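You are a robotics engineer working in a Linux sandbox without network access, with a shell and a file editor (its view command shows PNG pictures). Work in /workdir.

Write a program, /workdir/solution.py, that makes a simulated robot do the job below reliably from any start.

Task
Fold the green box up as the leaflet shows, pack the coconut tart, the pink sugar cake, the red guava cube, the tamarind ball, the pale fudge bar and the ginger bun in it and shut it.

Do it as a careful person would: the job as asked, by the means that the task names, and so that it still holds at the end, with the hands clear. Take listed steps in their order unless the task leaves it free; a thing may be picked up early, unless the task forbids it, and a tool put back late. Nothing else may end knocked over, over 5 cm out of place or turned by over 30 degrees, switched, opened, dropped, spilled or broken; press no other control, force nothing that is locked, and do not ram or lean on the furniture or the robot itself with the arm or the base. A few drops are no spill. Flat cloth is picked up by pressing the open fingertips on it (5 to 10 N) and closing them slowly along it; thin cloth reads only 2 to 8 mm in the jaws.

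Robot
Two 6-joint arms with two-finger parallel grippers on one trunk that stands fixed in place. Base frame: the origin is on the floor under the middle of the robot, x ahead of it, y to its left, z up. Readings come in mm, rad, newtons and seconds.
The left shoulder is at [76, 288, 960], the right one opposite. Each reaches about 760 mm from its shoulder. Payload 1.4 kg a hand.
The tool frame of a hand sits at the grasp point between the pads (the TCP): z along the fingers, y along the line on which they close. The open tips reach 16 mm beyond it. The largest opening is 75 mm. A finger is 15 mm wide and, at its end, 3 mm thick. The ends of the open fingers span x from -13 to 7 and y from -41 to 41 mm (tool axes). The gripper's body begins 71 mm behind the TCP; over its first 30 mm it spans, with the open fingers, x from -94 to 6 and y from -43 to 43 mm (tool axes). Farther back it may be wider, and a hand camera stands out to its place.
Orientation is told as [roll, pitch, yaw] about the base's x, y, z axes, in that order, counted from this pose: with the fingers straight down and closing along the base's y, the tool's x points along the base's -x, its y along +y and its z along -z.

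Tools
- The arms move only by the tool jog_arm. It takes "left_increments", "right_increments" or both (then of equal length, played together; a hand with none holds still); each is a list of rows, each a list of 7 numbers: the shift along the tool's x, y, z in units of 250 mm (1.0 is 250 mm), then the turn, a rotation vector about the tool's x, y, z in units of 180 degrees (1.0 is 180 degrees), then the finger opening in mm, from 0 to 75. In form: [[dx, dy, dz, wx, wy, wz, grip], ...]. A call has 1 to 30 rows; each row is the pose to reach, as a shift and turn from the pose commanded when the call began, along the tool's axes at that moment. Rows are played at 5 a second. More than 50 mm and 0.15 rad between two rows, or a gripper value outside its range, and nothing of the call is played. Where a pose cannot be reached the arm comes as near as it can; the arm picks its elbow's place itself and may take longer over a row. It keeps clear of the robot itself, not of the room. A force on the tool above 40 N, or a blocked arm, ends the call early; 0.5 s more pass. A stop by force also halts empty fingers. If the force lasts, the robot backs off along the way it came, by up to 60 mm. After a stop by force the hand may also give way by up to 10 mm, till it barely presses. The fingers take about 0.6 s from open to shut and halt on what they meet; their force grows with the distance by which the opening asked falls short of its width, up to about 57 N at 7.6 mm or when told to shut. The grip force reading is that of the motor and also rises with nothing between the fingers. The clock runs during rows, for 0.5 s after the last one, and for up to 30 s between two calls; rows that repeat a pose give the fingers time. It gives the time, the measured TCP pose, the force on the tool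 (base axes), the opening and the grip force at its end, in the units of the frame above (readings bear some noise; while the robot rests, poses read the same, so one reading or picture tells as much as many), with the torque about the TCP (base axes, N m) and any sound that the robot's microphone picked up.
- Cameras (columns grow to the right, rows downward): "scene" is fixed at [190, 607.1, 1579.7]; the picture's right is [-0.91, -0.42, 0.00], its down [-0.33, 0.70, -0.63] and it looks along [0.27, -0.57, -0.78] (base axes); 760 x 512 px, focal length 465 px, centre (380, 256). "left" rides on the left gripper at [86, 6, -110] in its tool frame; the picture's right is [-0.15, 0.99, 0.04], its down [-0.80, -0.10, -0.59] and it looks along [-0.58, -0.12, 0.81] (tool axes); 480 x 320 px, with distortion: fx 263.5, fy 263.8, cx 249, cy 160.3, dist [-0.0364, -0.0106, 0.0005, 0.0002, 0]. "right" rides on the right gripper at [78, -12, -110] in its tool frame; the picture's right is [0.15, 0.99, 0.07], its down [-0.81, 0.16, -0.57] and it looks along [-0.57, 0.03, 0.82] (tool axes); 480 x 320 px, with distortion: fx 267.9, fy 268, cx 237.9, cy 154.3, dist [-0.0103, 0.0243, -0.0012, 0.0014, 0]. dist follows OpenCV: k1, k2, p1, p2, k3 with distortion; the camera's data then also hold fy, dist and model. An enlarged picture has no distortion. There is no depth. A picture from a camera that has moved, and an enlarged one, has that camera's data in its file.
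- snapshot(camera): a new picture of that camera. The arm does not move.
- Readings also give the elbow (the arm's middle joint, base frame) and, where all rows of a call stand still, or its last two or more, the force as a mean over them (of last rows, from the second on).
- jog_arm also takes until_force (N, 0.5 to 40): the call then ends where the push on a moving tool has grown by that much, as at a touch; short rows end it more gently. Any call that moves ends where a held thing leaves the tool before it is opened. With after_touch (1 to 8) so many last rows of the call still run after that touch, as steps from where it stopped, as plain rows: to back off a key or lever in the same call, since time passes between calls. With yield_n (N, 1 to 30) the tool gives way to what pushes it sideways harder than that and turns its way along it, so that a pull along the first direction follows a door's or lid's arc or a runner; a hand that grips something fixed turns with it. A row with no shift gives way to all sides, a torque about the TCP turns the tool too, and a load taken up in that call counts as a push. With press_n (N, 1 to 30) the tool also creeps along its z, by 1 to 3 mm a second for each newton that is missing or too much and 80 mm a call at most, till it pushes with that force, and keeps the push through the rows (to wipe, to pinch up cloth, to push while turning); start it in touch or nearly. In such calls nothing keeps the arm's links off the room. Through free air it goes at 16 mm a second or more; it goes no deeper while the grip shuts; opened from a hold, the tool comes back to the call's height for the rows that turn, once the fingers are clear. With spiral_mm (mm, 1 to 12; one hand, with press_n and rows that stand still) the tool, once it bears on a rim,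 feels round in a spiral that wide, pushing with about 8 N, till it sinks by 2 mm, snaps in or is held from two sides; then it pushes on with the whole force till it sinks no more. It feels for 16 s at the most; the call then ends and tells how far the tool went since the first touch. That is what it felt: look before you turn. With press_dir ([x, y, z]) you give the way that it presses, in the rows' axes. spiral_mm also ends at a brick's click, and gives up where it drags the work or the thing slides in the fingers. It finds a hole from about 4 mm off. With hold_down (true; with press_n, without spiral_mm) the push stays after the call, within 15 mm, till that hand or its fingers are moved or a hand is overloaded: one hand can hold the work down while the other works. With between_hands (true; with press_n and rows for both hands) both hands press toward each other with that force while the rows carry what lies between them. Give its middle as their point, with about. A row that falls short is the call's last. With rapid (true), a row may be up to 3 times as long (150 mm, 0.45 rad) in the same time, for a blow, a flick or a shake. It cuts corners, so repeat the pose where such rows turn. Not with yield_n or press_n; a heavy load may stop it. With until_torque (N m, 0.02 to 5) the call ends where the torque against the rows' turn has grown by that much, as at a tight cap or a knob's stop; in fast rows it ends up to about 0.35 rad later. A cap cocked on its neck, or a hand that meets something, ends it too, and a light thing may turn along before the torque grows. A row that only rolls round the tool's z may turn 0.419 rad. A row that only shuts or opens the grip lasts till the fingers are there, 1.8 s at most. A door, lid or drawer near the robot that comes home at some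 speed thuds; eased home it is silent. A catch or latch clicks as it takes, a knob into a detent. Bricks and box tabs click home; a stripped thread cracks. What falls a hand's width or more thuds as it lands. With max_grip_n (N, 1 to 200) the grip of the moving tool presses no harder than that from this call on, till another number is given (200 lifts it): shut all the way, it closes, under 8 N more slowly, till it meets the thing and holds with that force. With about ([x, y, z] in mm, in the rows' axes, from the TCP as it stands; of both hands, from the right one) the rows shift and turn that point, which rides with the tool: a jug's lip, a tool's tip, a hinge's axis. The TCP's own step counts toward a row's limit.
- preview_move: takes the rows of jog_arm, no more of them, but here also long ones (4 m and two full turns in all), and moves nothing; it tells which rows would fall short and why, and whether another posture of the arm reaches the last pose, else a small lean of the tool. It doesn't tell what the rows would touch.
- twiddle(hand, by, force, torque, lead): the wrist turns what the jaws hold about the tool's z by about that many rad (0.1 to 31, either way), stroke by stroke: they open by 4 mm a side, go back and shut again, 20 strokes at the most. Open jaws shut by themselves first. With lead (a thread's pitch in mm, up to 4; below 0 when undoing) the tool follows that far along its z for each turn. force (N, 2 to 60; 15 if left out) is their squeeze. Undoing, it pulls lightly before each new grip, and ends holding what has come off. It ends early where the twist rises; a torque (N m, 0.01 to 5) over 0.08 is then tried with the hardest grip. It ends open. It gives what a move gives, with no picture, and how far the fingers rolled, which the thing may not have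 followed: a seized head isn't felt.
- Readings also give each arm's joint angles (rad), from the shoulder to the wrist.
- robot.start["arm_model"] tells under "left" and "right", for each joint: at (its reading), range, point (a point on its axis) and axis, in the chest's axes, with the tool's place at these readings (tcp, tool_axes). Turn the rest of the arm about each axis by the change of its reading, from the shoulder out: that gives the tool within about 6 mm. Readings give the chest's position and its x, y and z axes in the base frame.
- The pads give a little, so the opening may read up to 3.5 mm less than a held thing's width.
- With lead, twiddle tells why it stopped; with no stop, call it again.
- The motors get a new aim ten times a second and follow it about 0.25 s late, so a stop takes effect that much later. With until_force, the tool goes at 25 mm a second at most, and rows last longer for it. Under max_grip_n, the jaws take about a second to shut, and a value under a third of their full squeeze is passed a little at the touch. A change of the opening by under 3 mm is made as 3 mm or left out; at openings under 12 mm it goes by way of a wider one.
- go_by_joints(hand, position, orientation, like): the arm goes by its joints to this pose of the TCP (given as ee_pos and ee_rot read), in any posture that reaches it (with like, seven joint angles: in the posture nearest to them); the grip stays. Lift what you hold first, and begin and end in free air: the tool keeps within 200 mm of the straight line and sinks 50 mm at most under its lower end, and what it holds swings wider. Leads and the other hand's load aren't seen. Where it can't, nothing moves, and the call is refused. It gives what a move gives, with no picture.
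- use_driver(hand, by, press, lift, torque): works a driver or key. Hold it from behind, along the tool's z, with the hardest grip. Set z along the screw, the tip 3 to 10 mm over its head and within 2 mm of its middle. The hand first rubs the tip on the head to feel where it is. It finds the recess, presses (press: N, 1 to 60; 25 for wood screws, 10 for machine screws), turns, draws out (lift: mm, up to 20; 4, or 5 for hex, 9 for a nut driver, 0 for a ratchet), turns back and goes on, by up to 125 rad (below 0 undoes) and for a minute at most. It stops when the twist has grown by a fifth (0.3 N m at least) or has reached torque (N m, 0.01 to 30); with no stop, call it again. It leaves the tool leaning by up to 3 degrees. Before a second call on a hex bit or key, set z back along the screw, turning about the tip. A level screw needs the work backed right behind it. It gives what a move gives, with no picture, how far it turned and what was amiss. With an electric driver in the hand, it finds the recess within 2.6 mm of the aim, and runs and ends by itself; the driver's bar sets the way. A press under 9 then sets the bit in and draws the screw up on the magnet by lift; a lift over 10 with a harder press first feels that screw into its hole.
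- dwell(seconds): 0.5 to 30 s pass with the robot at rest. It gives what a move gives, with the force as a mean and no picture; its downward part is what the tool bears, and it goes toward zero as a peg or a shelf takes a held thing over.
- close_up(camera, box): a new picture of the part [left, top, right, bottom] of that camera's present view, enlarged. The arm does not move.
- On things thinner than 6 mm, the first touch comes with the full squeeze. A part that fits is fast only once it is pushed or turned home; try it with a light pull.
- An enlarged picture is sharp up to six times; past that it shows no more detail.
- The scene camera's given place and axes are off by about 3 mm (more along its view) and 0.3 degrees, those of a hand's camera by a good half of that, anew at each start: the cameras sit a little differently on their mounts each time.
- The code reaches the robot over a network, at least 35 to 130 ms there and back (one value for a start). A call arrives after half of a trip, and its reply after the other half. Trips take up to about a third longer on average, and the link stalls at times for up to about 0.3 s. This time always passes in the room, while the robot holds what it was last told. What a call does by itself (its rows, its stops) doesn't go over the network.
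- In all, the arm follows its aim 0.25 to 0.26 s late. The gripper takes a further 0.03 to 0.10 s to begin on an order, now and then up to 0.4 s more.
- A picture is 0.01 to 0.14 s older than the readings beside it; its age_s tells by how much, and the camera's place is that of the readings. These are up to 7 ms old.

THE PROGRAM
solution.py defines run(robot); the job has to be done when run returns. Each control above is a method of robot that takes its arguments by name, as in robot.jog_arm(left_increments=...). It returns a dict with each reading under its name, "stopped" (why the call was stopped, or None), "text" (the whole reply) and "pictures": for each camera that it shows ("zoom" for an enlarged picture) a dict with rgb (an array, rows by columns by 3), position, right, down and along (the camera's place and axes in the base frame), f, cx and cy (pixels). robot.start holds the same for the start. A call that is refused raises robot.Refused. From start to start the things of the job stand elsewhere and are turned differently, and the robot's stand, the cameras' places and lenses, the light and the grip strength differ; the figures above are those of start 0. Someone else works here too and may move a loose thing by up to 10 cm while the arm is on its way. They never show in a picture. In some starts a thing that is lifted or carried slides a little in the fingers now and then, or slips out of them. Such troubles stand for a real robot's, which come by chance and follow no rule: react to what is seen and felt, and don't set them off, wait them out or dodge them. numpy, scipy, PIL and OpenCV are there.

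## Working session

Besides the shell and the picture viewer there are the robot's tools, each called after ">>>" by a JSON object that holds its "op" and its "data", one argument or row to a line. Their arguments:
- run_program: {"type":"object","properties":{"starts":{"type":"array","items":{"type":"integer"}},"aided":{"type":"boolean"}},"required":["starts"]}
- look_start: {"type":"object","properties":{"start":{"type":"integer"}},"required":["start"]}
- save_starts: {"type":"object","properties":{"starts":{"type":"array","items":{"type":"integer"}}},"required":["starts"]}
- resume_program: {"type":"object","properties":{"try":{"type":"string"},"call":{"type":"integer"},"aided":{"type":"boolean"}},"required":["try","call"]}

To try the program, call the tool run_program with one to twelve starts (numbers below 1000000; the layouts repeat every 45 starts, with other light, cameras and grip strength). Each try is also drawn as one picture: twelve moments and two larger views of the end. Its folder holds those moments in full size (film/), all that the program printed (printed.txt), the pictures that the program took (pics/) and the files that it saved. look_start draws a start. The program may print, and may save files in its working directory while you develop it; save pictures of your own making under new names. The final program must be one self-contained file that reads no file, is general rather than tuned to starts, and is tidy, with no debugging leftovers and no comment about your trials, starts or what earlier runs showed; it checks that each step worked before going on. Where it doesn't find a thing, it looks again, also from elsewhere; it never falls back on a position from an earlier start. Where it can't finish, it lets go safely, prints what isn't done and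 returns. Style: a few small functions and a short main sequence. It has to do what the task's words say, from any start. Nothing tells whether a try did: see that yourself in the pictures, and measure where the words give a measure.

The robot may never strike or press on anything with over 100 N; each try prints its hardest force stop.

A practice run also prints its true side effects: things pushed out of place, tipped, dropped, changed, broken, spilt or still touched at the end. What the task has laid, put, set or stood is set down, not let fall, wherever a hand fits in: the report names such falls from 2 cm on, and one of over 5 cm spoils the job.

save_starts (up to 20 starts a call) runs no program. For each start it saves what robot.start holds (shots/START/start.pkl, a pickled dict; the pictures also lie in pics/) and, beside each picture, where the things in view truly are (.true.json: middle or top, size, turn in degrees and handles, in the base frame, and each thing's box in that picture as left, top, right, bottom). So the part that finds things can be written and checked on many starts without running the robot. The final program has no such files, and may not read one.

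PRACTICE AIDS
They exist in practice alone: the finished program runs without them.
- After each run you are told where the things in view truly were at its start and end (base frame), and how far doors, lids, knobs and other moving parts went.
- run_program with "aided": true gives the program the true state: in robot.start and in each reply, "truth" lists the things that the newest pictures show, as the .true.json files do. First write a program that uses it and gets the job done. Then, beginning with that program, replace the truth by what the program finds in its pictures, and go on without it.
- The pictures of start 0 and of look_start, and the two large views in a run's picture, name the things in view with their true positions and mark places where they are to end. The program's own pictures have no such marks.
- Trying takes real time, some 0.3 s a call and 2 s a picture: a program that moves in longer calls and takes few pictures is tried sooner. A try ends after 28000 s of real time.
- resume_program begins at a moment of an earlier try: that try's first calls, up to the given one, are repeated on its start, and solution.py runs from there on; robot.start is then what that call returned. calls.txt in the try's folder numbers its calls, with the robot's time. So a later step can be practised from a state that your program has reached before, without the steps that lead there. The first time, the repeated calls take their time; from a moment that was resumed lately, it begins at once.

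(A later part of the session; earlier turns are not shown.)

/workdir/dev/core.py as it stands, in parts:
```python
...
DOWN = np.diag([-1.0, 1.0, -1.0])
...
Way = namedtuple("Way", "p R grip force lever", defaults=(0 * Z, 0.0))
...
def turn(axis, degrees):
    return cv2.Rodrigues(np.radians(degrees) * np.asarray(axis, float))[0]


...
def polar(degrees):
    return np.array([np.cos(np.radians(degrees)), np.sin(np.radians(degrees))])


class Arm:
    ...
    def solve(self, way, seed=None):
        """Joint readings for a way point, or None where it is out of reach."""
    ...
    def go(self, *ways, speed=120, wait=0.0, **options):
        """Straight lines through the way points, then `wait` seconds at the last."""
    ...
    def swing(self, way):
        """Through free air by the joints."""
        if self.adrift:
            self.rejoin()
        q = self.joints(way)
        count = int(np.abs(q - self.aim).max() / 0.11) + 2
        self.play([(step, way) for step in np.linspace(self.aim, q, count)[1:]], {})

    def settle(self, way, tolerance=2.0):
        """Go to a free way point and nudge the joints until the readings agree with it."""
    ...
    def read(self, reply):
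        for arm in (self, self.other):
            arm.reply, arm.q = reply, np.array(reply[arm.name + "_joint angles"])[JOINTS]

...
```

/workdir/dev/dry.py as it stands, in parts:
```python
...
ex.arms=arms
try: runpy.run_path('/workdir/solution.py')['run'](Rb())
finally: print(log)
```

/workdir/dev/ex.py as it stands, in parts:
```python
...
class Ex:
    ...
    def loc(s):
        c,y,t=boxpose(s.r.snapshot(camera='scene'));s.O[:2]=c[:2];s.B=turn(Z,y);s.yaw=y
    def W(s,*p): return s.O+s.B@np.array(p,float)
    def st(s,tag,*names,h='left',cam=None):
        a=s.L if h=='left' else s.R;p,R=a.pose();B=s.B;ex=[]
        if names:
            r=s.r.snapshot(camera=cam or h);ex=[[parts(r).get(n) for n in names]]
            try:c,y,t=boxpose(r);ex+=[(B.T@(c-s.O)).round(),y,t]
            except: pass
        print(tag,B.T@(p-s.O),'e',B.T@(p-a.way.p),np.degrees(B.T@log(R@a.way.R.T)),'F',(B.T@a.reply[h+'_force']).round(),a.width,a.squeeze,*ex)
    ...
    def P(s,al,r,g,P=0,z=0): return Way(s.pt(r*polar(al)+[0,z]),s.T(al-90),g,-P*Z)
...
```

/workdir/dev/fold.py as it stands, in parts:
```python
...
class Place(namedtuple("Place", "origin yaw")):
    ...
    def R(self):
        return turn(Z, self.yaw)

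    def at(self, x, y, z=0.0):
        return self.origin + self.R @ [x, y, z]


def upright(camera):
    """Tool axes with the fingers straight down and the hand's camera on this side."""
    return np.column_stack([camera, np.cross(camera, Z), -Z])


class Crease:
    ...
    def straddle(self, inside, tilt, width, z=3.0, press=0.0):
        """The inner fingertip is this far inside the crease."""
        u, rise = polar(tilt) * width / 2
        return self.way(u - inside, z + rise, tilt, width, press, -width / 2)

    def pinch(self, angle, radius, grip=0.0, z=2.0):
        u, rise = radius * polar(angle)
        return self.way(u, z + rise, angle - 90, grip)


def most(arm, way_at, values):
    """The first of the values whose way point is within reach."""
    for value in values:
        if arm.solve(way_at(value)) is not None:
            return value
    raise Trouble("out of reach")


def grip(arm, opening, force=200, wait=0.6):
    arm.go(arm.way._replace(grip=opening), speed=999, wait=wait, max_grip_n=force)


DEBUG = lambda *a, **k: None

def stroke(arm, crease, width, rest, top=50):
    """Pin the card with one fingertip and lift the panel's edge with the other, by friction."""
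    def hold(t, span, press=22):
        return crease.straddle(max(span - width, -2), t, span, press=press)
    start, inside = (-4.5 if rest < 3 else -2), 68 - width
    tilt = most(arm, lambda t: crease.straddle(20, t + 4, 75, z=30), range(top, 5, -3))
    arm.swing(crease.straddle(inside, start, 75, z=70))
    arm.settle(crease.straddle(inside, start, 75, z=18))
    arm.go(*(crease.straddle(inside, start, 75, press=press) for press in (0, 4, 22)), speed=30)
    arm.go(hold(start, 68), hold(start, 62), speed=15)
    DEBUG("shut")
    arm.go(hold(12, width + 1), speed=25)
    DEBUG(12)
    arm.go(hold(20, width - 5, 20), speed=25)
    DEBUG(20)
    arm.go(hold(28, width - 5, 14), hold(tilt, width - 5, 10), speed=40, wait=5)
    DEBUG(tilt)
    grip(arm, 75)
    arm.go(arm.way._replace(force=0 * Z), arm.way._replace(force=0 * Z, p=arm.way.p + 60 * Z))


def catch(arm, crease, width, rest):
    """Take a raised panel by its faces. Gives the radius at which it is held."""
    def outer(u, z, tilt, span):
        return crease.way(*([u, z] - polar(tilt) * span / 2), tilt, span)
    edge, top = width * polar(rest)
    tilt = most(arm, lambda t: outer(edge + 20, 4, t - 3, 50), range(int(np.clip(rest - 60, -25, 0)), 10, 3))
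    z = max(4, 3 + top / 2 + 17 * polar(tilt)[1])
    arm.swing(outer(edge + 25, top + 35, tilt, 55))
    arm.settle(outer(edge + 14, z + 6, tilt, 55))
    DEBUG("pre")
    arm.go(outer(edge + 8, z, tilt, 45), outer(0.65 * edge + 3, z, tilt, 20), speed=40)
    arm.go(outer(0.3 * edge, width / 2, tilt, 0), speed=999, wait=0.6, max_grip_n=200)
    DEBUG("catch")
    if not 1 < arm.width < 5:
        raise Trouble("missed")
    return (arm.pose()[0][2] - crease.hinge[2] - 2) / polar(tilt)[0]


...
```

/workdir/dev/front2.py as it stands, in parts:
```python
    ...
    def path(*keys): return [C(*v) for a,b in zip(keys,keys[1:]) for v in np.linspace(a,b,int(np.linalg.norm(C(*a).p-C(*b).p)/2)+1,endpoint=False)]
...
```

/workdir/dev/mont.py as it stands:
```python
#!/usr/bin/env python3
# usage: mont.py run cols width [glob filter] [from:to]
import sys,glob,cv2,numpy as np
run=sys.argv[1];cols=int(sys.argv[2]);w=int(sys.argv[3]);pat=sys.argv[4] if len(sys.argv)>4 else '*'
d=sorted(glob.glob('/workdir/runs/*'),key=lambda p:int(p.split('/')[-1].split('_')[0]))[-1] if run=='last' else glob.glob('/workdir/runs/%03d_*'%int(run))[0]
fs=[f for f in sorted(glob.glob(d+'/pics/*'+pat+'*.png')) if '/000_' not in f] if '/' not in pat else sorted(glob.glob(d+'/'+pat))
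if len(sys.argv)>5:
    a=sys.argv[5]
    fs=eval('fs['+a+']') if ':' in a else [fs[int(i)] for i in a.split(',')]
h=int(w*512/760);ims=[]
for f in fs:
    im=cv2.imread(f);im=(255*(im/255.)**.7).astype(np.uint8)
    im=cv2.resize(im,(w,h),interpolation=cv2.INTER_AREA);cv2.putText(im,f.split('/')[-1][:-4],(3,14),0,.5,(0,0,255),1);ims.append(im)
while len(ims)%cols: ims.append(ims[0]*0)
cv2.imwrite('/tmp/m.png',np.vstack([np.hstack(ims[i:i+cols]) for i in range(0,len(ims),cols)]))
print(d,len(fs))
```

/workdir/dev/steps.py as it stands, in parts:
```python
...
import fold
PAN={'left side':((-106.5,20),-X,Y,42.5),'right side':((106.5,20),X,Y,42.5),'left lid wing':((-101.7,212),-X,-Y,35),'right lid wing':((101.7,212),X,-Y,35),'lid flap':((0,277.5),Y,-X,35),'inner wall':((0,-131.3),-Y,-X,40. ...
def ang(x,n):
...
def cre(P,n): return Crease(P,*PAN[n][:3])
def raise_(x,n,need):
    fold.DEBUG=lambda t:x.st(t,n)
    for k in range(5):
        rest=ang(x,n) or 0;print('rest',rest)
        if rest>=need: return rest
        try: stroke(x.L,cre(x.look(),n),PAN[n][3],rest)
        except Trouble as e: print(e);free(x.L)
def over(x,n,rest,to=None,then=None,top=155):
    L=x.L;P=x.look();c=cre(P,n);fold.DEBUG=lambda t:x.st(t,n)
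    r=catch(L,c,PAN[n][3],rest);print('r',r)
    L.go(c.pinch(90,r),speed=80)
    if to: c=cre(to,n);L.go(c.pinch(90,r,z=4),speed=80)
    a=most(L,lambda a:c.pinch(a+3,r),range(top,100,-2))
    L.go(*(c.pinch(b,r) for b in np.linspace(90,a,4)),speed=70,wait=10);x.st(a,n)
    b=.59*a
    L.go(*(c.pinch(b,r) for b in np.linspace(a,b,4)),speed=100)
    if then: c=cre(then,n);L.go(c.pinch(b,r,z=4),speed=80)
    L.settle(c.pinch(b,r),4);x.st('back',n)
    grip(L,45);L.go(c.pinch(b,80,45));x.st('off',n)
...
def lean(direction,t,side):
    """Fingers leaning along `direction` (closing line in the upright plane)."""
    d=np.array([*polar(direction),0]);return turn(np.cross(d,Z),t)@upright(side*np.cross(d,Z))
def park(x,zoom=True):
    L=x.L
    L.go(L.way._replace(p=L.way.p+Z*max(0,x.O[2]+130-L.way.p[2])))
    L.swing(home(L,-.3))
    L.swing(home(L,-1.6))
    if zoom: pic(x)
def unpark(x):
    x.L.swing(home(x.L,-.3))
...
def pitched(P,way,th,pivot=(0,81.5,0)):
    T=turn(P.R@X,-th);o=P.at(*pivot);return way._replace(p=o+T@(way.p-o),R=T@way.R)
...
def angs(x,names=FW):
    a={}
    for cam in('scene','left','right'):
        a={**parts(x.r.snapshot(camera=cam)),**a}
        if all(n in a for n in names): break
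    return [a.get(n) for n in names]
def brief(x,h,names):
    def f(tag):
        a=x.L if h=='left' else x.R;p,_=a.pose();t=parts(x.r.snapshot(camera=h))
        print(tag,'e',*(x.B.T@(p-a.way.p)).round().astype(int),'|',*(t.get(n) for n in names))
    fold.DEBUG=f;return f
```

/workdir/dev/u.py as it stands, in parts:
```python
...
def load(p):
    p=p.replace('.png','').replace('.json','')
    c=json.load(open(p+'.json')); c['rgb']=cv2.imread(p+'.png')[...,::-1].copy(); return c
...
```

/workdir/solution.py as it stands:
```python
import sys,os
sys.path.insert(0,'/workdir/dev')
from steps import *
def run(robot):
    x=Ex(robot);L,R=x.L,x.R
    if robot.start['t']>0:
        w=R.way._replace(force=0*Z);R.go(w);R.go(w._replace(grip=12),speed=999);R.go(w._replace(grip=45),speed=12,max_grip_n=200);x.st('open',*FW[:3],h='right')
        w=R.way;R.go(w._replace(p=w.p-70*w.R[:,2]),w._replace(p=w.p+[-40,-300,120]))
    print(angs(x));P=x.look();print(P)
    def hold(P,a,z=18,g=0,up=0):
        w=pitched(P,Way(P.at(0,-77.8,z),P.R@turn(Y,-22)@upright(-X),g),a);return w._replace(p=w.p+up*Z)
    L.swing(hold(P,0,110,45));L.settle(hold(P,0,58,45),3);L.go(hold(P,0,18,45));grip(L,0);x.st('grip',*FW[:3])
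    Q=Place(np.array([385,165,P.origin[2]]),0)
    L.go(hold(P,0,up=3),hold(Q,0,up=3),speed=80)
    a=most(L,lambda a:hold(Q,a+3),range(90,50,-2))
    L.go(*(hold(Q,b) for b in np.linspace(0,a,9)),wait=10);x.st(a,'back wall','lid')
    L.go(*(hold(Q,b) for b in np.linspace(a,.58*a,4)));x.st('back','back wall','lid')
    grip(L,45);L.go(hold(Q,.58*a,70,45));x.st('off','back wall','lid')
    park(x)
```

>>> {"op": "resume_program", "data": {
  "try": "063_start0",
  "call": 570,
  "aided": true
}}

```text
start 0: the program ran to its end; ended at 766 s after 31 calls; force stops 0; side effects: none; picture: runs/064_start0/film.png
truly, at the start (base frame, mm): green box middle [428.0, 93.0, 738.0], turned 19.0 degrees; coconut tart middle [664.0, -187.0, 751.0], turned -24.0 degrees; green box inside top [427.0, 95.0, 739.0], turned 19.0 degrees; pink sugar cake middle [620.0, -255.0, 752.0], turned -53.0 degrees; red guava cube middle [514.0, -202.0, 752.0], turned 165.0 degrees; tamarind ball middle [566.0, -325.0, 753.0], turned 88.0 degrees; pale fudge bar middle [590.0, -146.0, 750.0], turned -166.0 degrees; ginger bun middle [499.0, -278.0, 752.0], turned 173.0 degrees; green box left side middle [307.0, 51.0, 738.0], turned to 0.0 degrees (shut 90.0, open 0.0); green box left back ear middle [273.0, 149.0, 738.0], turned to 0.0 degrees (shut 90.0, open 0.0); green box left front ear middle [341.0, -48.0, 738.0], turned to 0.0 degrees (shut 90.0, open 0.0); green box back wall middle [394.0, 191.0, 738.0], turned to -0.0 degrees (shut 90.0, open 0.0); green box front wall middle [462.0, -4.0, 738.0], turned to -0.0 degrees (shut 90.0, open 0.0); green box wall top middle [470.0, -28.0, 738.0], turned to -0.0 degrees (shut 90.0, open 0.0); green box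 left lid wing middle [249.0, 248.0, 738.0], turned to 0.0 degrees (shut 90.0, open 0.0); green box inner wall middle [478.0, -51.0, 738.0], turned to 0.0 degrees (shut 90.0, open 0.0)
truly, at the end (base frame, mm): green box middle [386.0, 166.0, 738.0], turned 0.0 degrees; coconut tart middle [664.0, -187.0, 751.0], turned -24.0 degrees; green box inside top [386.0, 168.0, 739.0], turned 0.0 degrees; pink sugar cake middle [620.0, -255.0, 752.0], turned -53.0 degrees; red guava cube middle [514.0, -202.0, 752.0], turned 165.0 degrees; tamarind ball middle [566.0, -325.0, 753.0], turned 88.0 degrees; pale fudge bar middle [590.0, -146.0, 750.0], turned -166.0 degrees; ginger bun middle [499.0, -278.0, 752.0], turned 173.0 degrees; green box wall top middle [386.0, 88.0, 781.0], turned to 81.0 degrees (shut 90.0, open 0.0); green box left front ear middle [306.0, 88.0, 760.0], turned to 89.5 degrees (shut 90.0, open 0.0); green box front wall middle [386.0, 85.0, 760.0], turned to 89.4 degrees (shut 90.0, open 0.0); green box inner wall middle [386.0, 92.0, 761.0], turned to 97.9 degrees (shut 90.0, open 0.0); green box left side middle [279.0, 167.0, 760.0], turned to 89.5 degrees (shut 90.0, open 0.0); baking tray middle [572.0, -225.0, 740.0], turned -33.0 degrees; green box right side middle [492.0, 166.0, 760.0], turned to 90.0 degrees (shut 90.0, open 0.0); green box left lid wing middle [268.0, 348.0, 809.0], turned to 0.5 degrees (shut 90.0, open 0.0)
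truly, parts that move: green box left side turns from 90 (shut) to 0 (open) degrees: 0 at the start, 0 to 89.6 on the way, 89.5 at the end; green box left back ear turns from 90 (shut) to 0 (open) degrees: 0 at the start, 0 to 88.7 on the way, 87.6 at the end; green box left front ear turns from 90 (shut) to 0 (open) degrees: 0 at the start, 0 to 89.5 on the way, 89.5 at the end; green box back wall turns from 90 (shut) to 0 (open) degrees: -0 at the start, -1.4 to 78.7 on the way, 35.5 at the end; green box front wall turns from 90 (shut) to 0 (open) degrees: -0 at the start, -0 to 90.5 on the way, 89.4 at the end; green box wall top turns from 90 (shut) to 0 (open) degrees: -0 at the start, -0 to 81.8 on the way, 81 at the end; green box left lid wing turns from 90 (shut) to 0 (open) degrees: 0 at the start, 0 to 0.5 on the way, 0.5 at the end; green box inner wall turns from 90 (shut) to 0 (open) degrees: 0 at the start, 0 to 109 on the way, 97.9 at the end
open [ -5.2 -68.8  19.4] e [ 0.1 -0.9 -2.6] [-0.2  0.3 -0. ] F [ 7.  8. -2.] 44.7 0.1 [89.4, 81.1, 97.8] [-1. -5.  2.] -2.0 0
[None, 81.1, 97.8, None, None, 89.5, 90.0]
Place(origin=array([383. , 272. , 736.3]), yaw=-2.0)
grip [ -2.2 -78.6  16.2] e [-2.2 -0.8 -1.8] [-0.1  0.2 -0. ] F [ 1. -2.  1.] 8.8 57.2 [89.5, 81.2, 99.3] [0. 0. 2.] -2.0 0
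84 [  5.5 -23.1 162. ] e [2.6 1.  1.7] [ 0.3 -0.  -0. ] F [-2. -3.  3.] 8.8 57.4 [78.7, None] [ 11. -29.  86.] 0.0 82
back [   2.  -120.2  136.6] e [-4.1 -3.3  5. ] [-1.5 -0.4 -1.5] F [ 5.  1. -1.] 8.8 57.0 [47.0, None] [  4. -81.  68.] -1.0 50
off [  8.8 -76.7 165.8] e [ 4.1  1.2 -0.1] [ 0.5 -0.9  0.7] F [ 1. -2. -4.] 44.7 0.1 [35.5, 0.2] [   7. -106.    2.] 0.0 0
```

```bash
cd /workdir && python3 - <<'EOF'
s=open('dev/fold.py').read()
i=s.index("def stroke(");j=s.index("def catch(")
s=s[:i]+'''def stroke(arm, crease, width, rest=0):
    """Pin the card with one fingertip and lever the panel's edge up with the other. Gives the angle reached."""
    inside, angle = 69 - width, 0
    top = most(arm, lambda t: crease.straddle(inside, t + 3, 75, z=40), range(36, 5, -3))
    land = crease.straddle(inside, -6, 75, z=7, press=4)
    arm.swing(crease.straddle(inside, -6, 75, z=70))
    arm.settle(crease.straddle(inside, -6, 75, z=22))
    arm.go(land._replace(force=0 * Z), land._replace(lever=-land.lever),
           crease.straddle(inside, -3, 75, press=24)._replace(lever=0.3 * land.lever), speed=30)
    grip(arm, 0, 13, 1.0)
    DEBUG("shut w%.1f S%.0f" % (arm.width, arm.squeeze))
    for tilt in [t for t in (8, 14, 20, 28) if t < top] + [top]:
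        if arm.width < width - 5:
            break
        press = np.interp(tilt, [20, 36], [24, 14])
        way = crease.straddle(min(inside, arm.width - width + 2 + tilt ** 2 / 100), tilt, arm.width)
        arm.go(way._replace(grip=0, force=-press * (Z + 0.25 * crease.out)), speed=40, wait=4 * (tilt == top))
        DEBUG("%d w%.1f S%.0f" % (tilt, arm.width, arm.squeeze))
        angle = max(angle, np.degrees(np.arcsin(min(1, arm.width * polar(tilt)[1] / width))))
    grip(arm, 75)
    arm.go(arm.way._replace(force=0 * Z), arm.way._replace(force=0 * Z, p=arm.way.p + 35 * Z),
           crease.straddle(inside, 0, 75, z=80))
    return angle


'''+s[j:]
open('dev/fold.py','w').write(s)
s=open('dev/ex.py').read()
s=s.replace("s.O[:2]=c[:2];s.B=turn(Z,y);s.yaw=y","s.B=turn(Z,y);s.yaw=y;s.O[:2]=c[:2]-s.B[:2,1]*81.5*(1-polar(t)[0])")
open('dev/ex.py','w').write(s)
s=open('dev/steps.py').read()
s=s.replace("    fold.DEBUG=lambda t:x.st(t,n)\n    for k in range(5):","    brief(x,'left',[n])\n    for k in range(5):").replace("try: stroke(x.L,cre(x.look(),n),PAN[n][3],rest)","try: print('est %.0f'%stroke(x.L,cre(x.look(),n),PAN[n][3],rest))")
s+='''def hold(P,a,z=18,g=0,up=0):
    w=pitched(P,Way(P.at(0,-77.8,z),P.R@turn(Y,-22)@upright(-X),g),a);return w._replace(p=w.p+up*Z)
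def prop(P,a,r=125,back=0): return Way(P.at(-25,81.5-r*polar(a)[0]-back,r*polar(a)[1]-4),lean(P.yaw+75,68,-1),0)
'''
open('dev/steps.py','w').write(s)
s=open('solution.py').read()
i=s.index("    def hold(");j=s.index("    L.swing(hold")
s=s[:i]+s[j:]
s=s.replace("wait=10);x.st(a,'back wall','lid')","wait=4);R.swing(prop(Q,47,back=90));R.settle(prop(Q,47),3);x.st(a,'back wall','lid')")
open('solution.py','w').write(s)
EOF
python3 dev/dry.py 384 276 -2 2>&1| tail -1
```

```text
{'w': (323, 'grip:50', [-0.0, -125.0, 132.0], [-0.9, -0.3, -0.2], 78), 'z': (80, 'run:14', [-25.0, -209.0, 88.0], [-1.0, 0.3, -0.0], 264), 'b': (103, 'grip:50', [-0.0, -125.0, 132.0], [-0.9, -0.3, -0.2], 78)}
```

>>> {"op": "resume_program", "data": {
  "try": "063_start0",
  "call": 570,
  "aided": true
}}

```text
start 0: the program ran to its end; ended at 765 s after 32 calls; force stops 0; side effects: sweet box is still touched; picture: runs/065_start0/film.png
truly, at the start (base frame, mm): green box middle [428.0, 93.0, 738.0], turned 19.0 degrees; coconut tart middle [664.0, -187.0, 751.0], turned -24.0 degrees; green box inside top [427.0, 95.0, 739.0], turned 19.0 degrees; pink sugar cake middle [620.0, -255.0, 752.0], turned -53.0 degrees; red guava cube middle [514.0, -202.0, 752.0], turned 165.0 degrees; tamarind ball middle [566.0, -325.0, 753.0], turned 88.0 degrees; pale fudge bar middle [590.0, -146.0, 750.0], turned -166.0 degrees; ginger bun middle [499.0, -278.0, 752.0], turned 173.0 degrees; green box left side middle [307.0, 51.0, 738.0], turned to 0.0 degrees (shut 90.0, open 0.0); green box left back ear middle [273.0, 149.0, 738.0], turned to 0.0 degrees (shut 90.0, open 0.0); green box left front ear middle [341.0, -48.0, 738.0], turned to 0.0 degrees (shut 90.0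, open 0.0); green box back wall middle [394.0, 191.0, 738.0], turned to -0.0 degrees (shut 90.0, open 0.0); green box front wall middle [462.0, -4.0, 738.0], turned to -0.0 degrees (shut 90.0, open 0.0); green box wall top middle [470.0, -28.0, 738.0], turned to -0.0 degrees (shut 90.0, open 0.0); green box left lid wing middle [249.0, 248.0, 738.0], turned to 0.0 degrees (shut 90.0, open 0.0); green box inner wall middle [478.0, -51.0, 738.0], turned to 0.0 degrees (shut 90.0, open 0.0)
truly, at the end (base frame, mm): green box middle [389.0, 193.0, 795.0], turned 0.0 degrees; coconut tart middle [664.0, -187.0, 751.0], turned -24.0 degrees; green box inside top [389.0, 195.0, 795.0], turned 0.0 degrees; pink sugar cake middle [620.0, -255.0, 752.0], turned -53.0 degrees; red guava cube middle [514.0, -202.0, 752.0], turned 165.0 degrees; tamarind ball middle [566.0, -325.0, 753.0], turned 88.0 degrees; pale fudge bar middle [590.0, -146.0, 750.0], turned -166.0 degrees; ginger bun middle [499.0, -278.0, 752.0], turned 173.0 degrees; green box inner wall middle [388.0, 156.0, 864.0], turned to 97.9 degrees (shut 90.0, open 0.0); green box front wall middle [388.0, 150.0, 868.0], turned to 89.4 degrees (shut 90.0, open 0.0); green box left front ear middle [309.0, 153.0, 866.0], turned to 89.5 degrees (shut 90.0, open 0.0); green box wall top middle [388.0, 167.0, 881.0], turned to 81.0 degrees (shut 90.0, open 0.0); green box left side middle [282.0, 209.0, 811.0], turned to 89.5 degrees (shut 90.0, open 0.0); green box left back ear middle [307.0, 265.0, 755.0], turned to 87.6 degrees (shut 90.0, open 0.0); green box right side middle [495.0, 207.0, 811.0], turned to 90.0 degrees (shut 90.0, open 0.0); green box back wall middle [389.0, 273.0, 738.0], turned to 44.5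 degrees (shut 90.0, open 0.0)
truly, parts that move: green box left side turns from 90 (shut) to 0 (open) degrees: 0 at the start, 0 to 89.5 on the way, 89.5 at the end; green box left back ear turns from 90 (shut) to 0 (open) degrees: 0 at the start, 0 to 88.7 on the way, 87.6 at the end; green box left front ear turns from 90 (shut) to 0 (open) degrees: 0 at the start, 0 to 89.5 on the way, 89.5 at the end; green box back wall turns from 90 (shut) to 0 (open) degrees: -0 at the start, -1.5 to 78.5 on the way, 44.5 at the end; green box front wall turns from 90 (shut) to 0 (open) degrees: -0 at the start, -0 to 90.5 on the way, 89.4 at the end; green box wall top turns from 90 (shut) to 0 (open) degrees: -0 at the start, -0 to 81.7 on the way, 81 at the end; green box left lid wing turns from 90 (shut) to 0 (open) degrees: 0 at the start, 0 to 0 on the way, 0 at the end; green box inner wall turns from 90 (shut) to 0 (open) degrees: 0 at the start, 0 to 99.3 on the way, 97.9 at the end
open [ -6.5 -56.4  19.1] e [-1.2 -0.9 -2.9] [-0.4  0.3  0.1] F [ 7.  7. -3.] 44.7 0.1 [89.4, 81.1, 97.8] [-1.  8.  2.] -2.0 0
[None, 81.1, 97.8, None, None, 89.5, 90.0]
Place(origin=array([382. , 272. , 736.3]), yaw=-2.0)
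grip [ -1.  -78.1  17.3] e [-1.  -0.3 -0.7] [-0.  -0.  -0.1] F [ 1. -1.  0.] 8.8 57.5 [89.5, 81.3, 99.3] [2. 0. 4.] -2.0 0
84 [  5.9 -23.3 161.9] e [2.1 0.8 1.6] [ 0.4  0.1 -0.1] F [-3. -5.  3.] 8.8 57.3 [78.5, None] [ 12. -29.  86.] 0.0 82
back [   5.1 -119.8  137.5] e [-2.  -2.9  5.9] [-1.4 -0.4 -1.4] F [ 6.  1. -1.] 8.8 56.9 [46.4, None] [  9. -80.  69.] -1.0 49
off [ 11.2 -75.8 167.2] e [5.5 2.1 1.3] [ 0.5 -1.   0.8] F [ 0. -1. -4.] 44.7 0.1 [44.6, None] [ 10. -79.  59.] 0.0 45
```

```bash
cd /workdir && cp solution.py dev/back1.py && tail -1 runs/065_start0/calls.txt && sed -i "s/'lid flap':((0,277.5)/'lid flap':((-25,277.5)/" dev/steps.py && cat > solution.py <<'EOF'
import sys,os
sys.path.insert(0,'/workdir/dev')
from steps import *
def run(robot):
    x=Ex(robot);L,R=x.L,x.R;unpark(x);Q=x.look()
    if robot.start['t']==0: R.swing(prop(Q,47))
    for n,to in(('left lid wing',Q._replace(origin=Q.at(-55,0))),('right lid wing',None),('lid flap',None)):
        rest=raise_(x,n,22);over(x,n,rest,to,Q,top=152)
    park(x)
EOF
sed -i 's/^    L.go(\*(c.pinch(b,r) for b in np.linspace(90,a,4)),speed=70,wait=10);x.st(a,n)/    L.go(*(c.pinch(b,r) for b in np.linspace(90,a,4)),speed=70,wait=10);x.st(a,n);print(n,a)/' dev/steps.py
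python3 dev/dry.py 389 169 0 2>&1| tail -12
```

```text
602 765.3 s close_up
rest 40
r 16.494753717961498
left lid wing 146
rest 40
r 15.629760852369843
right lid wing 152
rest 40
r 16.471864038849915
lid flap 152
{'w': (291, 'over:22', [-21.0, 152.0, 10.0], [-1.0, 0.0, -0.0], 248), 'z': (12, 'over:22', [92.0, 101.0, 10.0], [-0.0, -1.0, 0.0], 240), 'b': (174, 'over:22', [-145.0, 101.0, 17.0], [0.0, -1.0, -0.0], 240)}
```

>>> {"op": "resume_program", "data": {
  "try": "065_start0",
  "call": 602,
  "aided": true
}}

```text
start 0: the program ran to its end; ended at 1039 s after 196 calls; force stops 0; side effects: sweet box is still touched; picture: runs/066_start0/film.png
truly, at the start (base frame, mm): green box middle [428.0, 93.0, 738.0], turned 19.0 degrees; coconut tart middle [664.0, -187.0, 751.0], turned -24.0 degrees; green box inside top [427.0, 95.0, 739.0], turned 19.0 degrees; pink sugar cake middle [620.0, -255.0, 752.0], turned -53.0 degrees; red guava cube middle [514.0, -202.0, 752.0], turned 165.0 degrees; tamarind ball middle [566.0, -325.0, 753.0], turned 88.0 degrees; pale fudge bar middle [590.0, -146.0, 750.0], turned -166.0 degrees; ginger bun middle [499.0, -278.0, 752.0], turned 173.0 degrees; green box left side middle [307.0, 51.0, 738.0], turned to 0.0 degrees (shut 90.0, open 0.0); green box left back ear middle [273.0, 149.0, 738.0], turned to 0.0 degrees (shut 90.0, open 0.0); green box left front ear middle [341.0, -48.0, 738.0], turned to 0.0 degrees (shut 90.0, open 0.0); green box back wall middle [394.0, 191.0, 738.0], turned to -0.0 degrees (shut 90.0, open 0.0); green box front wall middle [462.0, -4.0, 738.0], turned to -0.0 degrees (shut 90.0, open 0.0); green box wall top middle [470.0, -28.0, 738.0], turned to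 -0.0 degrees (shut 90.0, open 0.0); green box left lid wing middle [249.0, 248.0, 738.0], turned to 0.0 degrees (shut 90.0, open 0.0); green box inner wall middle [478.0, -51.0, 738.0], turned to 0.0 degrees (shut 90.0, open 0.0)
truly, at the end (base frame, mm): green box middle [388.0, 188.0, 793.0], turned 0.0 degrees; coconut tart middle [664.0, -187.0, 751.0], turned -24.0 degrees; green box inside top [388.0, 190.0, 793.0], turned 0.0 degrees; pink sugar cake middle [620.0, -255.0, 752.0], turned -53.0 degrees; red guava cube middle [514.0, -202.0, 752.0], turned 165.0 degrees; tamarind ball middle [566.0, -325.0, 753.0], turned 88.0 degrees; pale fudge bar middle [590.0, -146.0, 750.0], turned -166.0 degrees; ginger bun middle [499.0, -278.0, 752.0], turned 173.0 degrees; green box inner wall middle [388.0, 148.0, 860.0], turned to 97.9 degrees (shut 90.0, open 0.0); green box front wall middle [388.0, 142.0, 864.0], turned to 89.4 degrees (shut 90.0, open 0.0); green box left front ear middle [308.0, 145.0, 862.0], turned to 89.5 degrees (shut 90.0, open 0.0); green box wall top middle [388.0, 159.0, 878.0], turned to 81.0 degrees (shut 90.0, open 0.0); green box left side middle [281.0, 202.0, 809.0], turned to 89.4 degrees (shut 90.0, open 0.0); green box left back ear middle [305.0, 261.0, 755.0], turned to 87.1 degrees (shut 90.0, open 0.0); green box right side middle [494.0, 202.0, 809.0], turned to 89.8 degrees (shut 90.0, open 0.0); green box back wall middle [388.0, 270.0, 738.0], turned to 42.4 degrees (shut 90.0, open 0.0)
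truly, parts that move: green box left side turns from 90 (shut) to 0 (open) degrees: 0 at the start, 0 to 89.5 on the way, 89.4 at the end; green box left back ear turns from 90 (shut) to 0 (open) degrees: 0 at the start, 0 to 88.7 on the way, 87.1 at the end; green box left front ear turns from 90 (shut) to 0 (open) degrees: 0 at the start, 0 to 89.5 on the way, 89.5 at the end; green box back wall turns from 90 (shut) to 0 (open) degrees: -0 at the start, -1.5 to 78.5 on the way, 42.4 at the end; green box front wall turns from 90 (shut) to 0 (open) degrees: -0 at the start, -0 to 90.5 on the way, 89.4 at the end; green box wall top turns from 90 (shut) to 0 (open) degrees: -0 at the start, -0 to 81.7 on the way, 81 at the end; green box left lid wing turns from 90 (shut) to 0 (open) degrees: 0 at the start, 0 to 141.5 on the way, 84 at the end; green box inner wall turns from 90 (shut) to 0 (open) degrees: 0 at the start, 0 to 99.3 on the way, 97.9 at the end
hat pose from this posture; short by 0.0 mm and 0.052 rad)
rest 19.4
shut w66.2 S10 e -6 -3 -5 | 19.4
8 w62.0 S9 e -5 -2 -4 | 43.6
14 w50.2 S5 e -4 -1 -4 | 50.8
20 w38.7 S2 e -3 -1 -5 | 49.6
28 w30.6 S13 e -2 -1 -4 | 50.1
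36 w29.9 S10 e -2 -2 -1 | 58.9
est 30
rest 30.8
pre [-120.7  211.9   21.7] e [ 0.2 -0.1 -0.7] [-0.1  0.1 -0.2] F [-0.  2.  3.] 55.0 0.1 [30.8] [-1. 21. 56.] -5.0 42
catch [-104.4  214.2   22.8] e [6.4 2.2 5.3] [ 0.1 -1.9 -0.1] F [-0.  1. -4.] 2.0 56.6 [61.2] [13. 24. 55.] -5.0 40
r 22.96198311460466
144 [-156.3  195.    16.3] e [4.6 0.3 0.8] [-0.1 -1.6  0.5] F [-5. -1.  4.] 2.0 57.0 [141.5] [-54.  16.  57.] 0.0 43
left lid wing 144
back [-125.2  198.4   25.2] e [1.4 0.7 0.3] [ 0.1 -0.1  0.1] F [-0.  0.  3.] 2.0 56.4 [84.3] [-3. 21. 57.] 0.0 42
off [-124.9  201.    83.9] e [6.7 3.8 2.2] [ 1.1 -1.4 -0.2] F [ 0. -2. -4.] 44.7 0.1 [84.2] [-3. 22. 57.] 0.0 42
rest 0
shut w60.9 S11 e 0 3 -7 | 0.6
8 w59.6 S14 e -4 4 -8 | 20.4
14 w58.1 S15 e -6 3 -10 | 32.1
20 w55.2 S10 e -6 3 -11 | 43.0
28 w41.4 S0 e 0 4 -9 | 44.8
36 w0.0 S0 e -12 5 -17 | 24.2
est 34
rest 24.2
pre [120.9 211.2  19. ] e [ 0.4 -0.8  1. ] [ 0.1 -0.  -0. ] F [-11.  -3.   1.] 55.0 0.0 [24.2] [ 0. 23. 57.] 1.0 43
catch [114.1 212.2  27.6] e [ 2.8  0.2 10.1] [ 0.2 -0.3 -0.1] F [ 8.  1. -0.] 2.0 57.2 [78.1] [ 6. 25. 57.] 1.0 41
r 25.98751368315389
152 [ 78.2 211.6  14.6] e [-0.6 -0.4  0.4] [ 0.2  0.2 -0.2] F [1. 0. 4.] 2.0 57.5 [150.9] [ 2. 24. 56.] 1.0 42
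right lid wing 152
back [102.3 209.2  27.8] e [-1.8  1.9 -0.2] [0.1 0.2 0.3] F [-1. -0.  2.] 2.0 57.3 [89.3] [-1. 26. 56.] 0.0 41
off [109.4 208.5  81.8] e [ 5.   1.3 -0.2] [ 0.2 -0.7  0.1] F [ 1.  0. -2.] 45.3 0.1 [89.3] [-1. 26. 55.] 0.0 41
rest 0
shut w69.5 S11 e -2 0 -4 | 0.6
8 w68.4 S14 e -2 -3 -6 | 19.1
14 w66.7 S14 e -1 -3 -6 | 31.2
20 w64.0 S9 e -1 -4 -7 | 44.2
28 w45.8 S2 e 0 -1 -8 | 47.8
36 w30.6 S17 e 1 0 -8 | 41.2
est 39
rest 27.0
pre [-29.9 295.5  19.7] e [-4.9 -2.3 -1.9] [-0.4  0.7 -0. ] F [ 1.  1. -0.] 55.0 0.1 [27.0] [ 0. 25. 61.] 0.0 46
catch [-27.  282.8  22.4] e [-2.  -4.1  4.9] [-1.9 -0.2  0.8] F [ 6.  5. -3.] 2.0 57.6 [61.6] [ 0. 21. 64.] 0.0 49
r 22.459467078539458
152 [-17.6 256.   15.8] e [ 7.4 -1.7  3.3] [-1.5 -0.1 -0.7] F [-4.  4.  5.] 2.0 56.9 [148.8] [ 5. 23. 58.] 0.0 44
lid flap 152
back [-25.2 284.5  26.2] e [-0.2 -2.1  1.8] [ 0.1 -0.1  0.2] F [-4. -2.  1.] 2.0 57.3 [88.8] [ 0. 26. 57.] 0.0 42
off [-19.6 286.6  83.4] e [ 5.4 -0.4  1.4] [ 0.3 -1.2 -0.1] F [ 0. -1. -3.] 44.7 0.1 [88.7] [ 0. 26. 57.] 0.0 43
```

```bash
cd /workdir && head -36 runs/066_start0/printed.txt | cut -c1-200; tail -1 runs/066_start0/calls.txt; python3 dev/mont.py last 2 760 '*' -3:
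```

```text
STATE OFF 1.9
rest 0
shut w63.8 S13 e -5 -1 -4 | 0.6
8 w47.3 S0 e 1 -1 -5 | 1.6
14 w15.4 S0 e 20 0 -8 | 1.6
est 11
rest 1.6
shut w66.7 S12 e -5 0 -4 | 1.6
8 w64.9 S11 e -6 0 -3 | 25.3
14 w48.2 S0 e -1 1 -5 | 13.0
20 w31.0 S0 e 11 0 -7 | 13.0
28 w0.0 S7 e 24 2 -10 | 13.0
est 19
rest 13.0
shut w64.9 S9 e -6 -3 -3 | 12.9
8 w60.7 S8 e -6 -3 -3 | 36.3
14 w55.4 S7 e -5 -3 -3 | 46.9
20 w40.7 S0 e -7 -2 -4 | 36.2
28 w30.6 S8 e -4 -2 -4 | 33.4
36 w0.0 S26 e 7 1 -10 | 19.9
left hand out of reach, approached as far as the arm can: row 1 (row 1: the arm can't take that pose from this posture; short by 0.0 mm and 0.052 rad)
rest 19.4
shut w66.2 S10 e -6 -3 -5 | 19.4
8 w62.0 S9 e -5 -2 -4 | 43.6
14 w50.2 S5 e -4 -1 -4 | 50.8
20 w38.7 S2 e -3 -1 -5 | 49.6
28 w30.6 S13 e -2 -1 -4 | 50.1
36 w29.9 S10 e -2 -2 -1 | 58.9
est 30
rest 30.8
pre [-120.7  211.9   21.7] e [ 0.2 -0.1 -0.7] [-0.1  0.1 -0.2] F [-0.  2.  3.] 55.0 0.1 [30.8] [-1. 21. 56.] -5.0 42
catch [-104.4  214.2   22.8] e [6.4 2.2 5.3] [ 0.1 -1.9 -0.1] F [-0.  1. -4.] 2.0 56.6 [61.2] [13. 24. 55.] -5.0 40
r 22.96198311460466
144 [-156.3  195.    16.3] e [4.6 0.3 0.8] [-0.1 -1.6  0.5] F [-5. -1.  4.] 2.0 57.0 [141.5] [-54.  16.  57.] 0.0 43
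left lid wing 144
back [-125.2  198.4   25.2] e [1.4 0.7 0.3] [ 0.1 -0.1  0.1] F [-0.  0.  3.] 2.0 56.4 [84.3] [-3. 21. 57.] 0.0 42
798 1038.9 s close_up
/workdir/runs/066_start0 3
```

View /tmp/m.png

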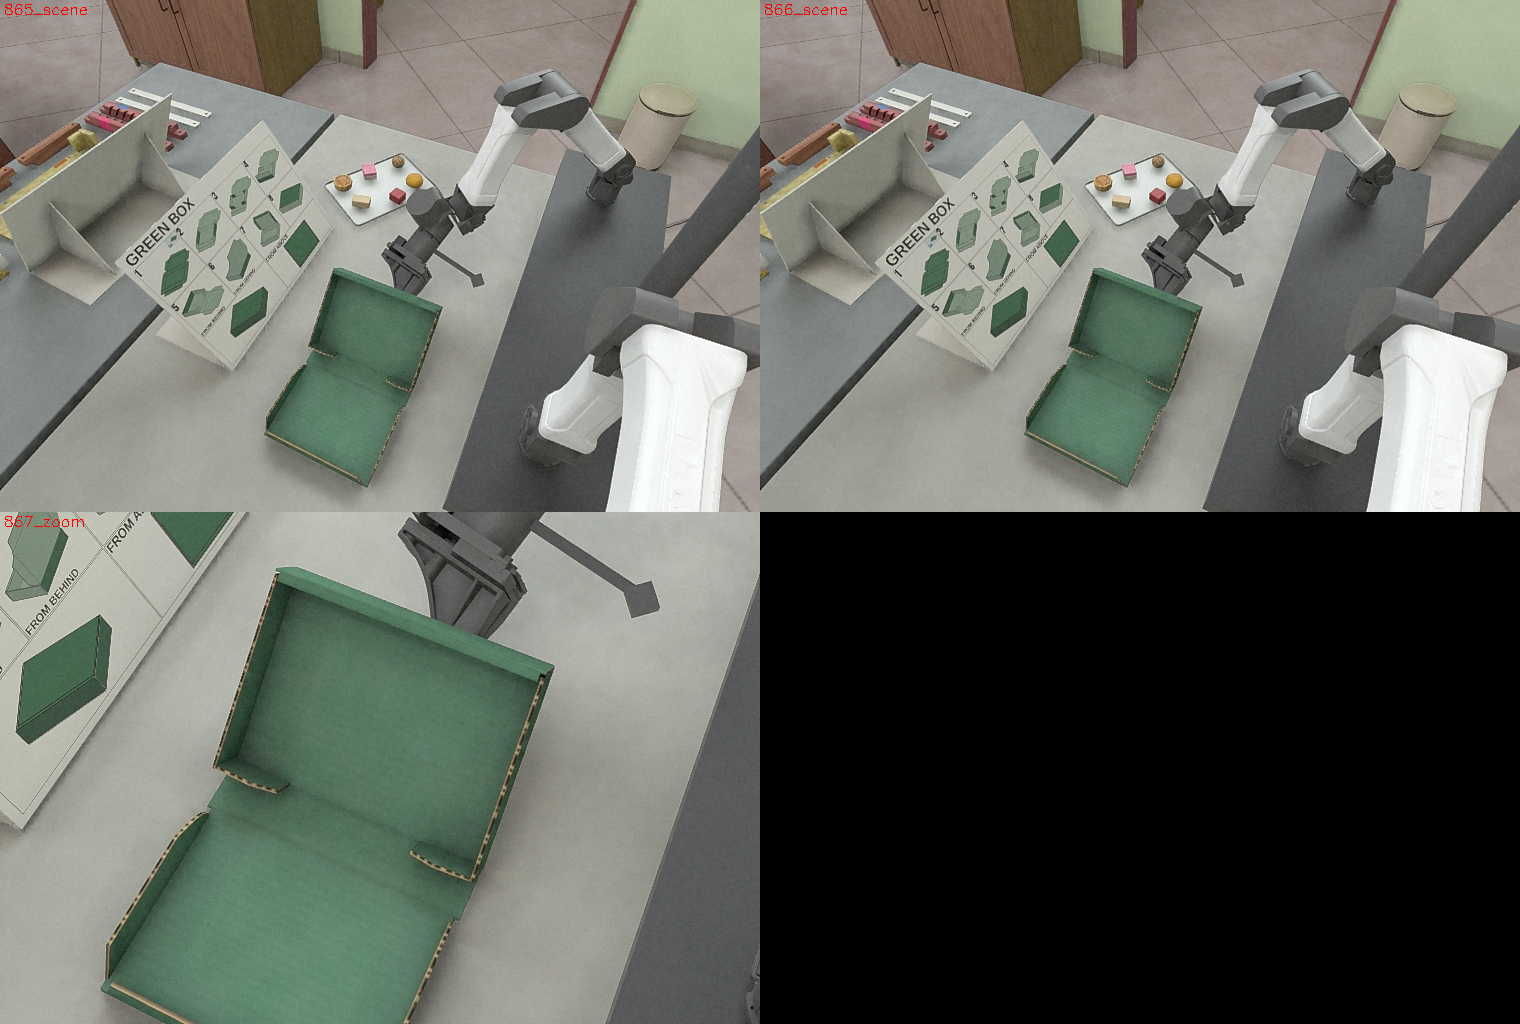

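```bash
cd /workdir && cat > solution.py <<'EOF'
import sys,os
sys.path.insert(0,'/workdir/dev')
from steps import *
LID=('back wall','lid','lid flap','left lid wing','right lid wing')
def run(robot):
    x=Ex(robot);L,R=x.L,x.R;unpark(x);P=x.look();c=cre(P,'lid flap')
    if robot.start['t']==0: R.swing(prop(P,47))
    L.swing(c.pinch(89,100,45));L.settle(c.pinch(89,60,45),3);L.go(c.pinch(89,22,45));grip(L,0)
    R.go(prop(P,47,back=140))
    L.go(*(pitched(P,c.pinch(89,22),-a) for a in(15,30,45)),speed=80);x.st('up',*LID)
    grip(L,45);L.go(pitched(P,c.pinch(89,80,45),-45));print(angs(x,LID));P=x.look()
    W=lambda z,g,f=0:Way(P.at(-40,-77.8,z),upright(P.R@-X),g,-f*Z)
    L.go(Way(P.at(0,170,230),P.R@turn(Y,-25)@upright(-X),0))
    R.swing(W(110,40));R.settle(W(60,40),3);R.go(W(30,40));grip(R,0,25);x.st('hold',*LID,h='right')
EOF
python3 dev/dry.py 388 167 0 2>&1| tail -2
```

```text
    raise Trouble(f"the {self.name} hand cannot reach {np.round(way.p)}")
core.Trouble: the right hand cannot reach [348.  89. 846.]
```

```bash
cd /workdir && cat > dev/r3.py <<'EOF'
from r2 import *
import json
for z in(750,800,850):
  for psi in(0,30,60,90,115):
    out=[]
    for t in(0,10,20,30,35,40,45):
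        Rr=turn(Y,-t)@turn(Z,psi)@DOWN
        out.append(max([r for r in range(300,780,5) if R.solve(Way(np.array([60+r,-300,z]),Rr,0)) is not None]))
    print(z,psi,out)
for i in range(20):
    T={t['name']:t for t in json.load(open(f'/workdir/shots/{i}/pics/000_scene.true.json'))['things']}
    S=[t for n,t in T.items() if any(k in n for k in('tart','cake','cube','ball','bar','bun')) and 'goal' not in n]
    print(i,sorted(int(np.hypot(t['centre'][0]-60,t['centre'][1]+300)) for t in S),T.get('baking tray',{}).get('centre'),T.get('baking tray',{}).get('yaw'),T.get('leaflet',{}).get('centre'))
print(S[0],T.get('green box inside'),[t for n,t in T.items() if 'goal' in n][:1])
EOF
cd dev && python3 r3.py
```

```text
750 0 [485, 530, 575, 620, 645, 665, 685]
750 30 [490, 535, 585, 625, 650, 670, 685]
750 60 [510, 555, 600, 640, 660, 680, 700]
750 90 [530, 575, 620, 660, 680, 695, 715]
750 115 [550, 595, 635, 675, 695, 710, 725]
800 0 [480, 525, 570, 615, 640, 660, 680]
800 30 [485, 530, 575, 620, 645, 665, 685]
800 60 [500, 545, 590, 635, 655, 680, 695]
800 90 [525, 570, 615, 655, 675, 695, 715]
800 115 [540, 590, 635, 675, 695, 710, 725]
850 0 [465, 510, 560, 605, 630, 650, 675]
850 30 [470, 520, 565, 610, 635, 655, 680]
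850 60 [485, 535, 580, 625, 650, 670, 690]
850 90 [505, 555, 605, 650, 670, 690, 710]
850 115 [525, 575, 625, 665, 685, 705, 725]
0 [439, 464, 506, 551, 561, 614] None None None
1 [335, 359, 392, 404, 429, 470] None None None
2 [312, 355, 367, 389, 435, 479] [446.0, -262.0, 743.0] -112.0 None
3 [442, 456, 516, 517, 531, 583] [535.0, -133.0, 753.0] 42.0 None
4 [236, 282, 305, 346, 358, 409] [344.0, -158.0, 752.0] -92.0 None
5 [326, 360, 361, 410, 423, 431] [390.0, -123.0, 743.0] -137.0 None
6 [359, 415, 426, 481, 484, 539] None None None
7 [442, 488, 552, 552, 563, 610] None None None
8 [490, 540, 588, 601, 643, 664] None None None
9 [427, 434, 490, 499, 515, 562] None None None
10 [277, 286, 329, 363, 424, 440] [421.0, -286.0, 746.0] -102.0 None
11 [405, 416, 489, 494, 496, 570] None None None
12 [486, 486, 545, 566, 620, 638] None None None
13 [480, 491, 494, 551, 553, 565] [574.0, -160.0, 748.0] -153.0 None
14 [447, 459, 463, 508, 515, 535] None None None
15 [339, 388, 414, 442, 475, 514] [460.0, -151.0, 735.0] -18.0 None
16 [387, 427, 438, 473, 485, 509] None None None
17 [450, 453, 454, 508, 530, 534] None None None
18 [291, 358, 373, 403, 411, 492] [431.0, -168.0, 746.0] 159.0 None
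19 [364, 365, 419, 450, 508, 512] [495.0, -197.0, 740.0] -85.0 None
{'name': 'coconut tart', 'centre': [565.0, -237.0, 751.0], 'size': [43.0, 43.0, 21.0], 'yaw': -120.0, 'tilt': 0, 'foot_top_z': [740.0, 761.0], 'box': [370, 164, 387, 179]} {'name': 'green box inside', 'top': [465.0, 192.0, 739.0], 'size': [186.0, 126.0], 'yaw': 0.0} []
```

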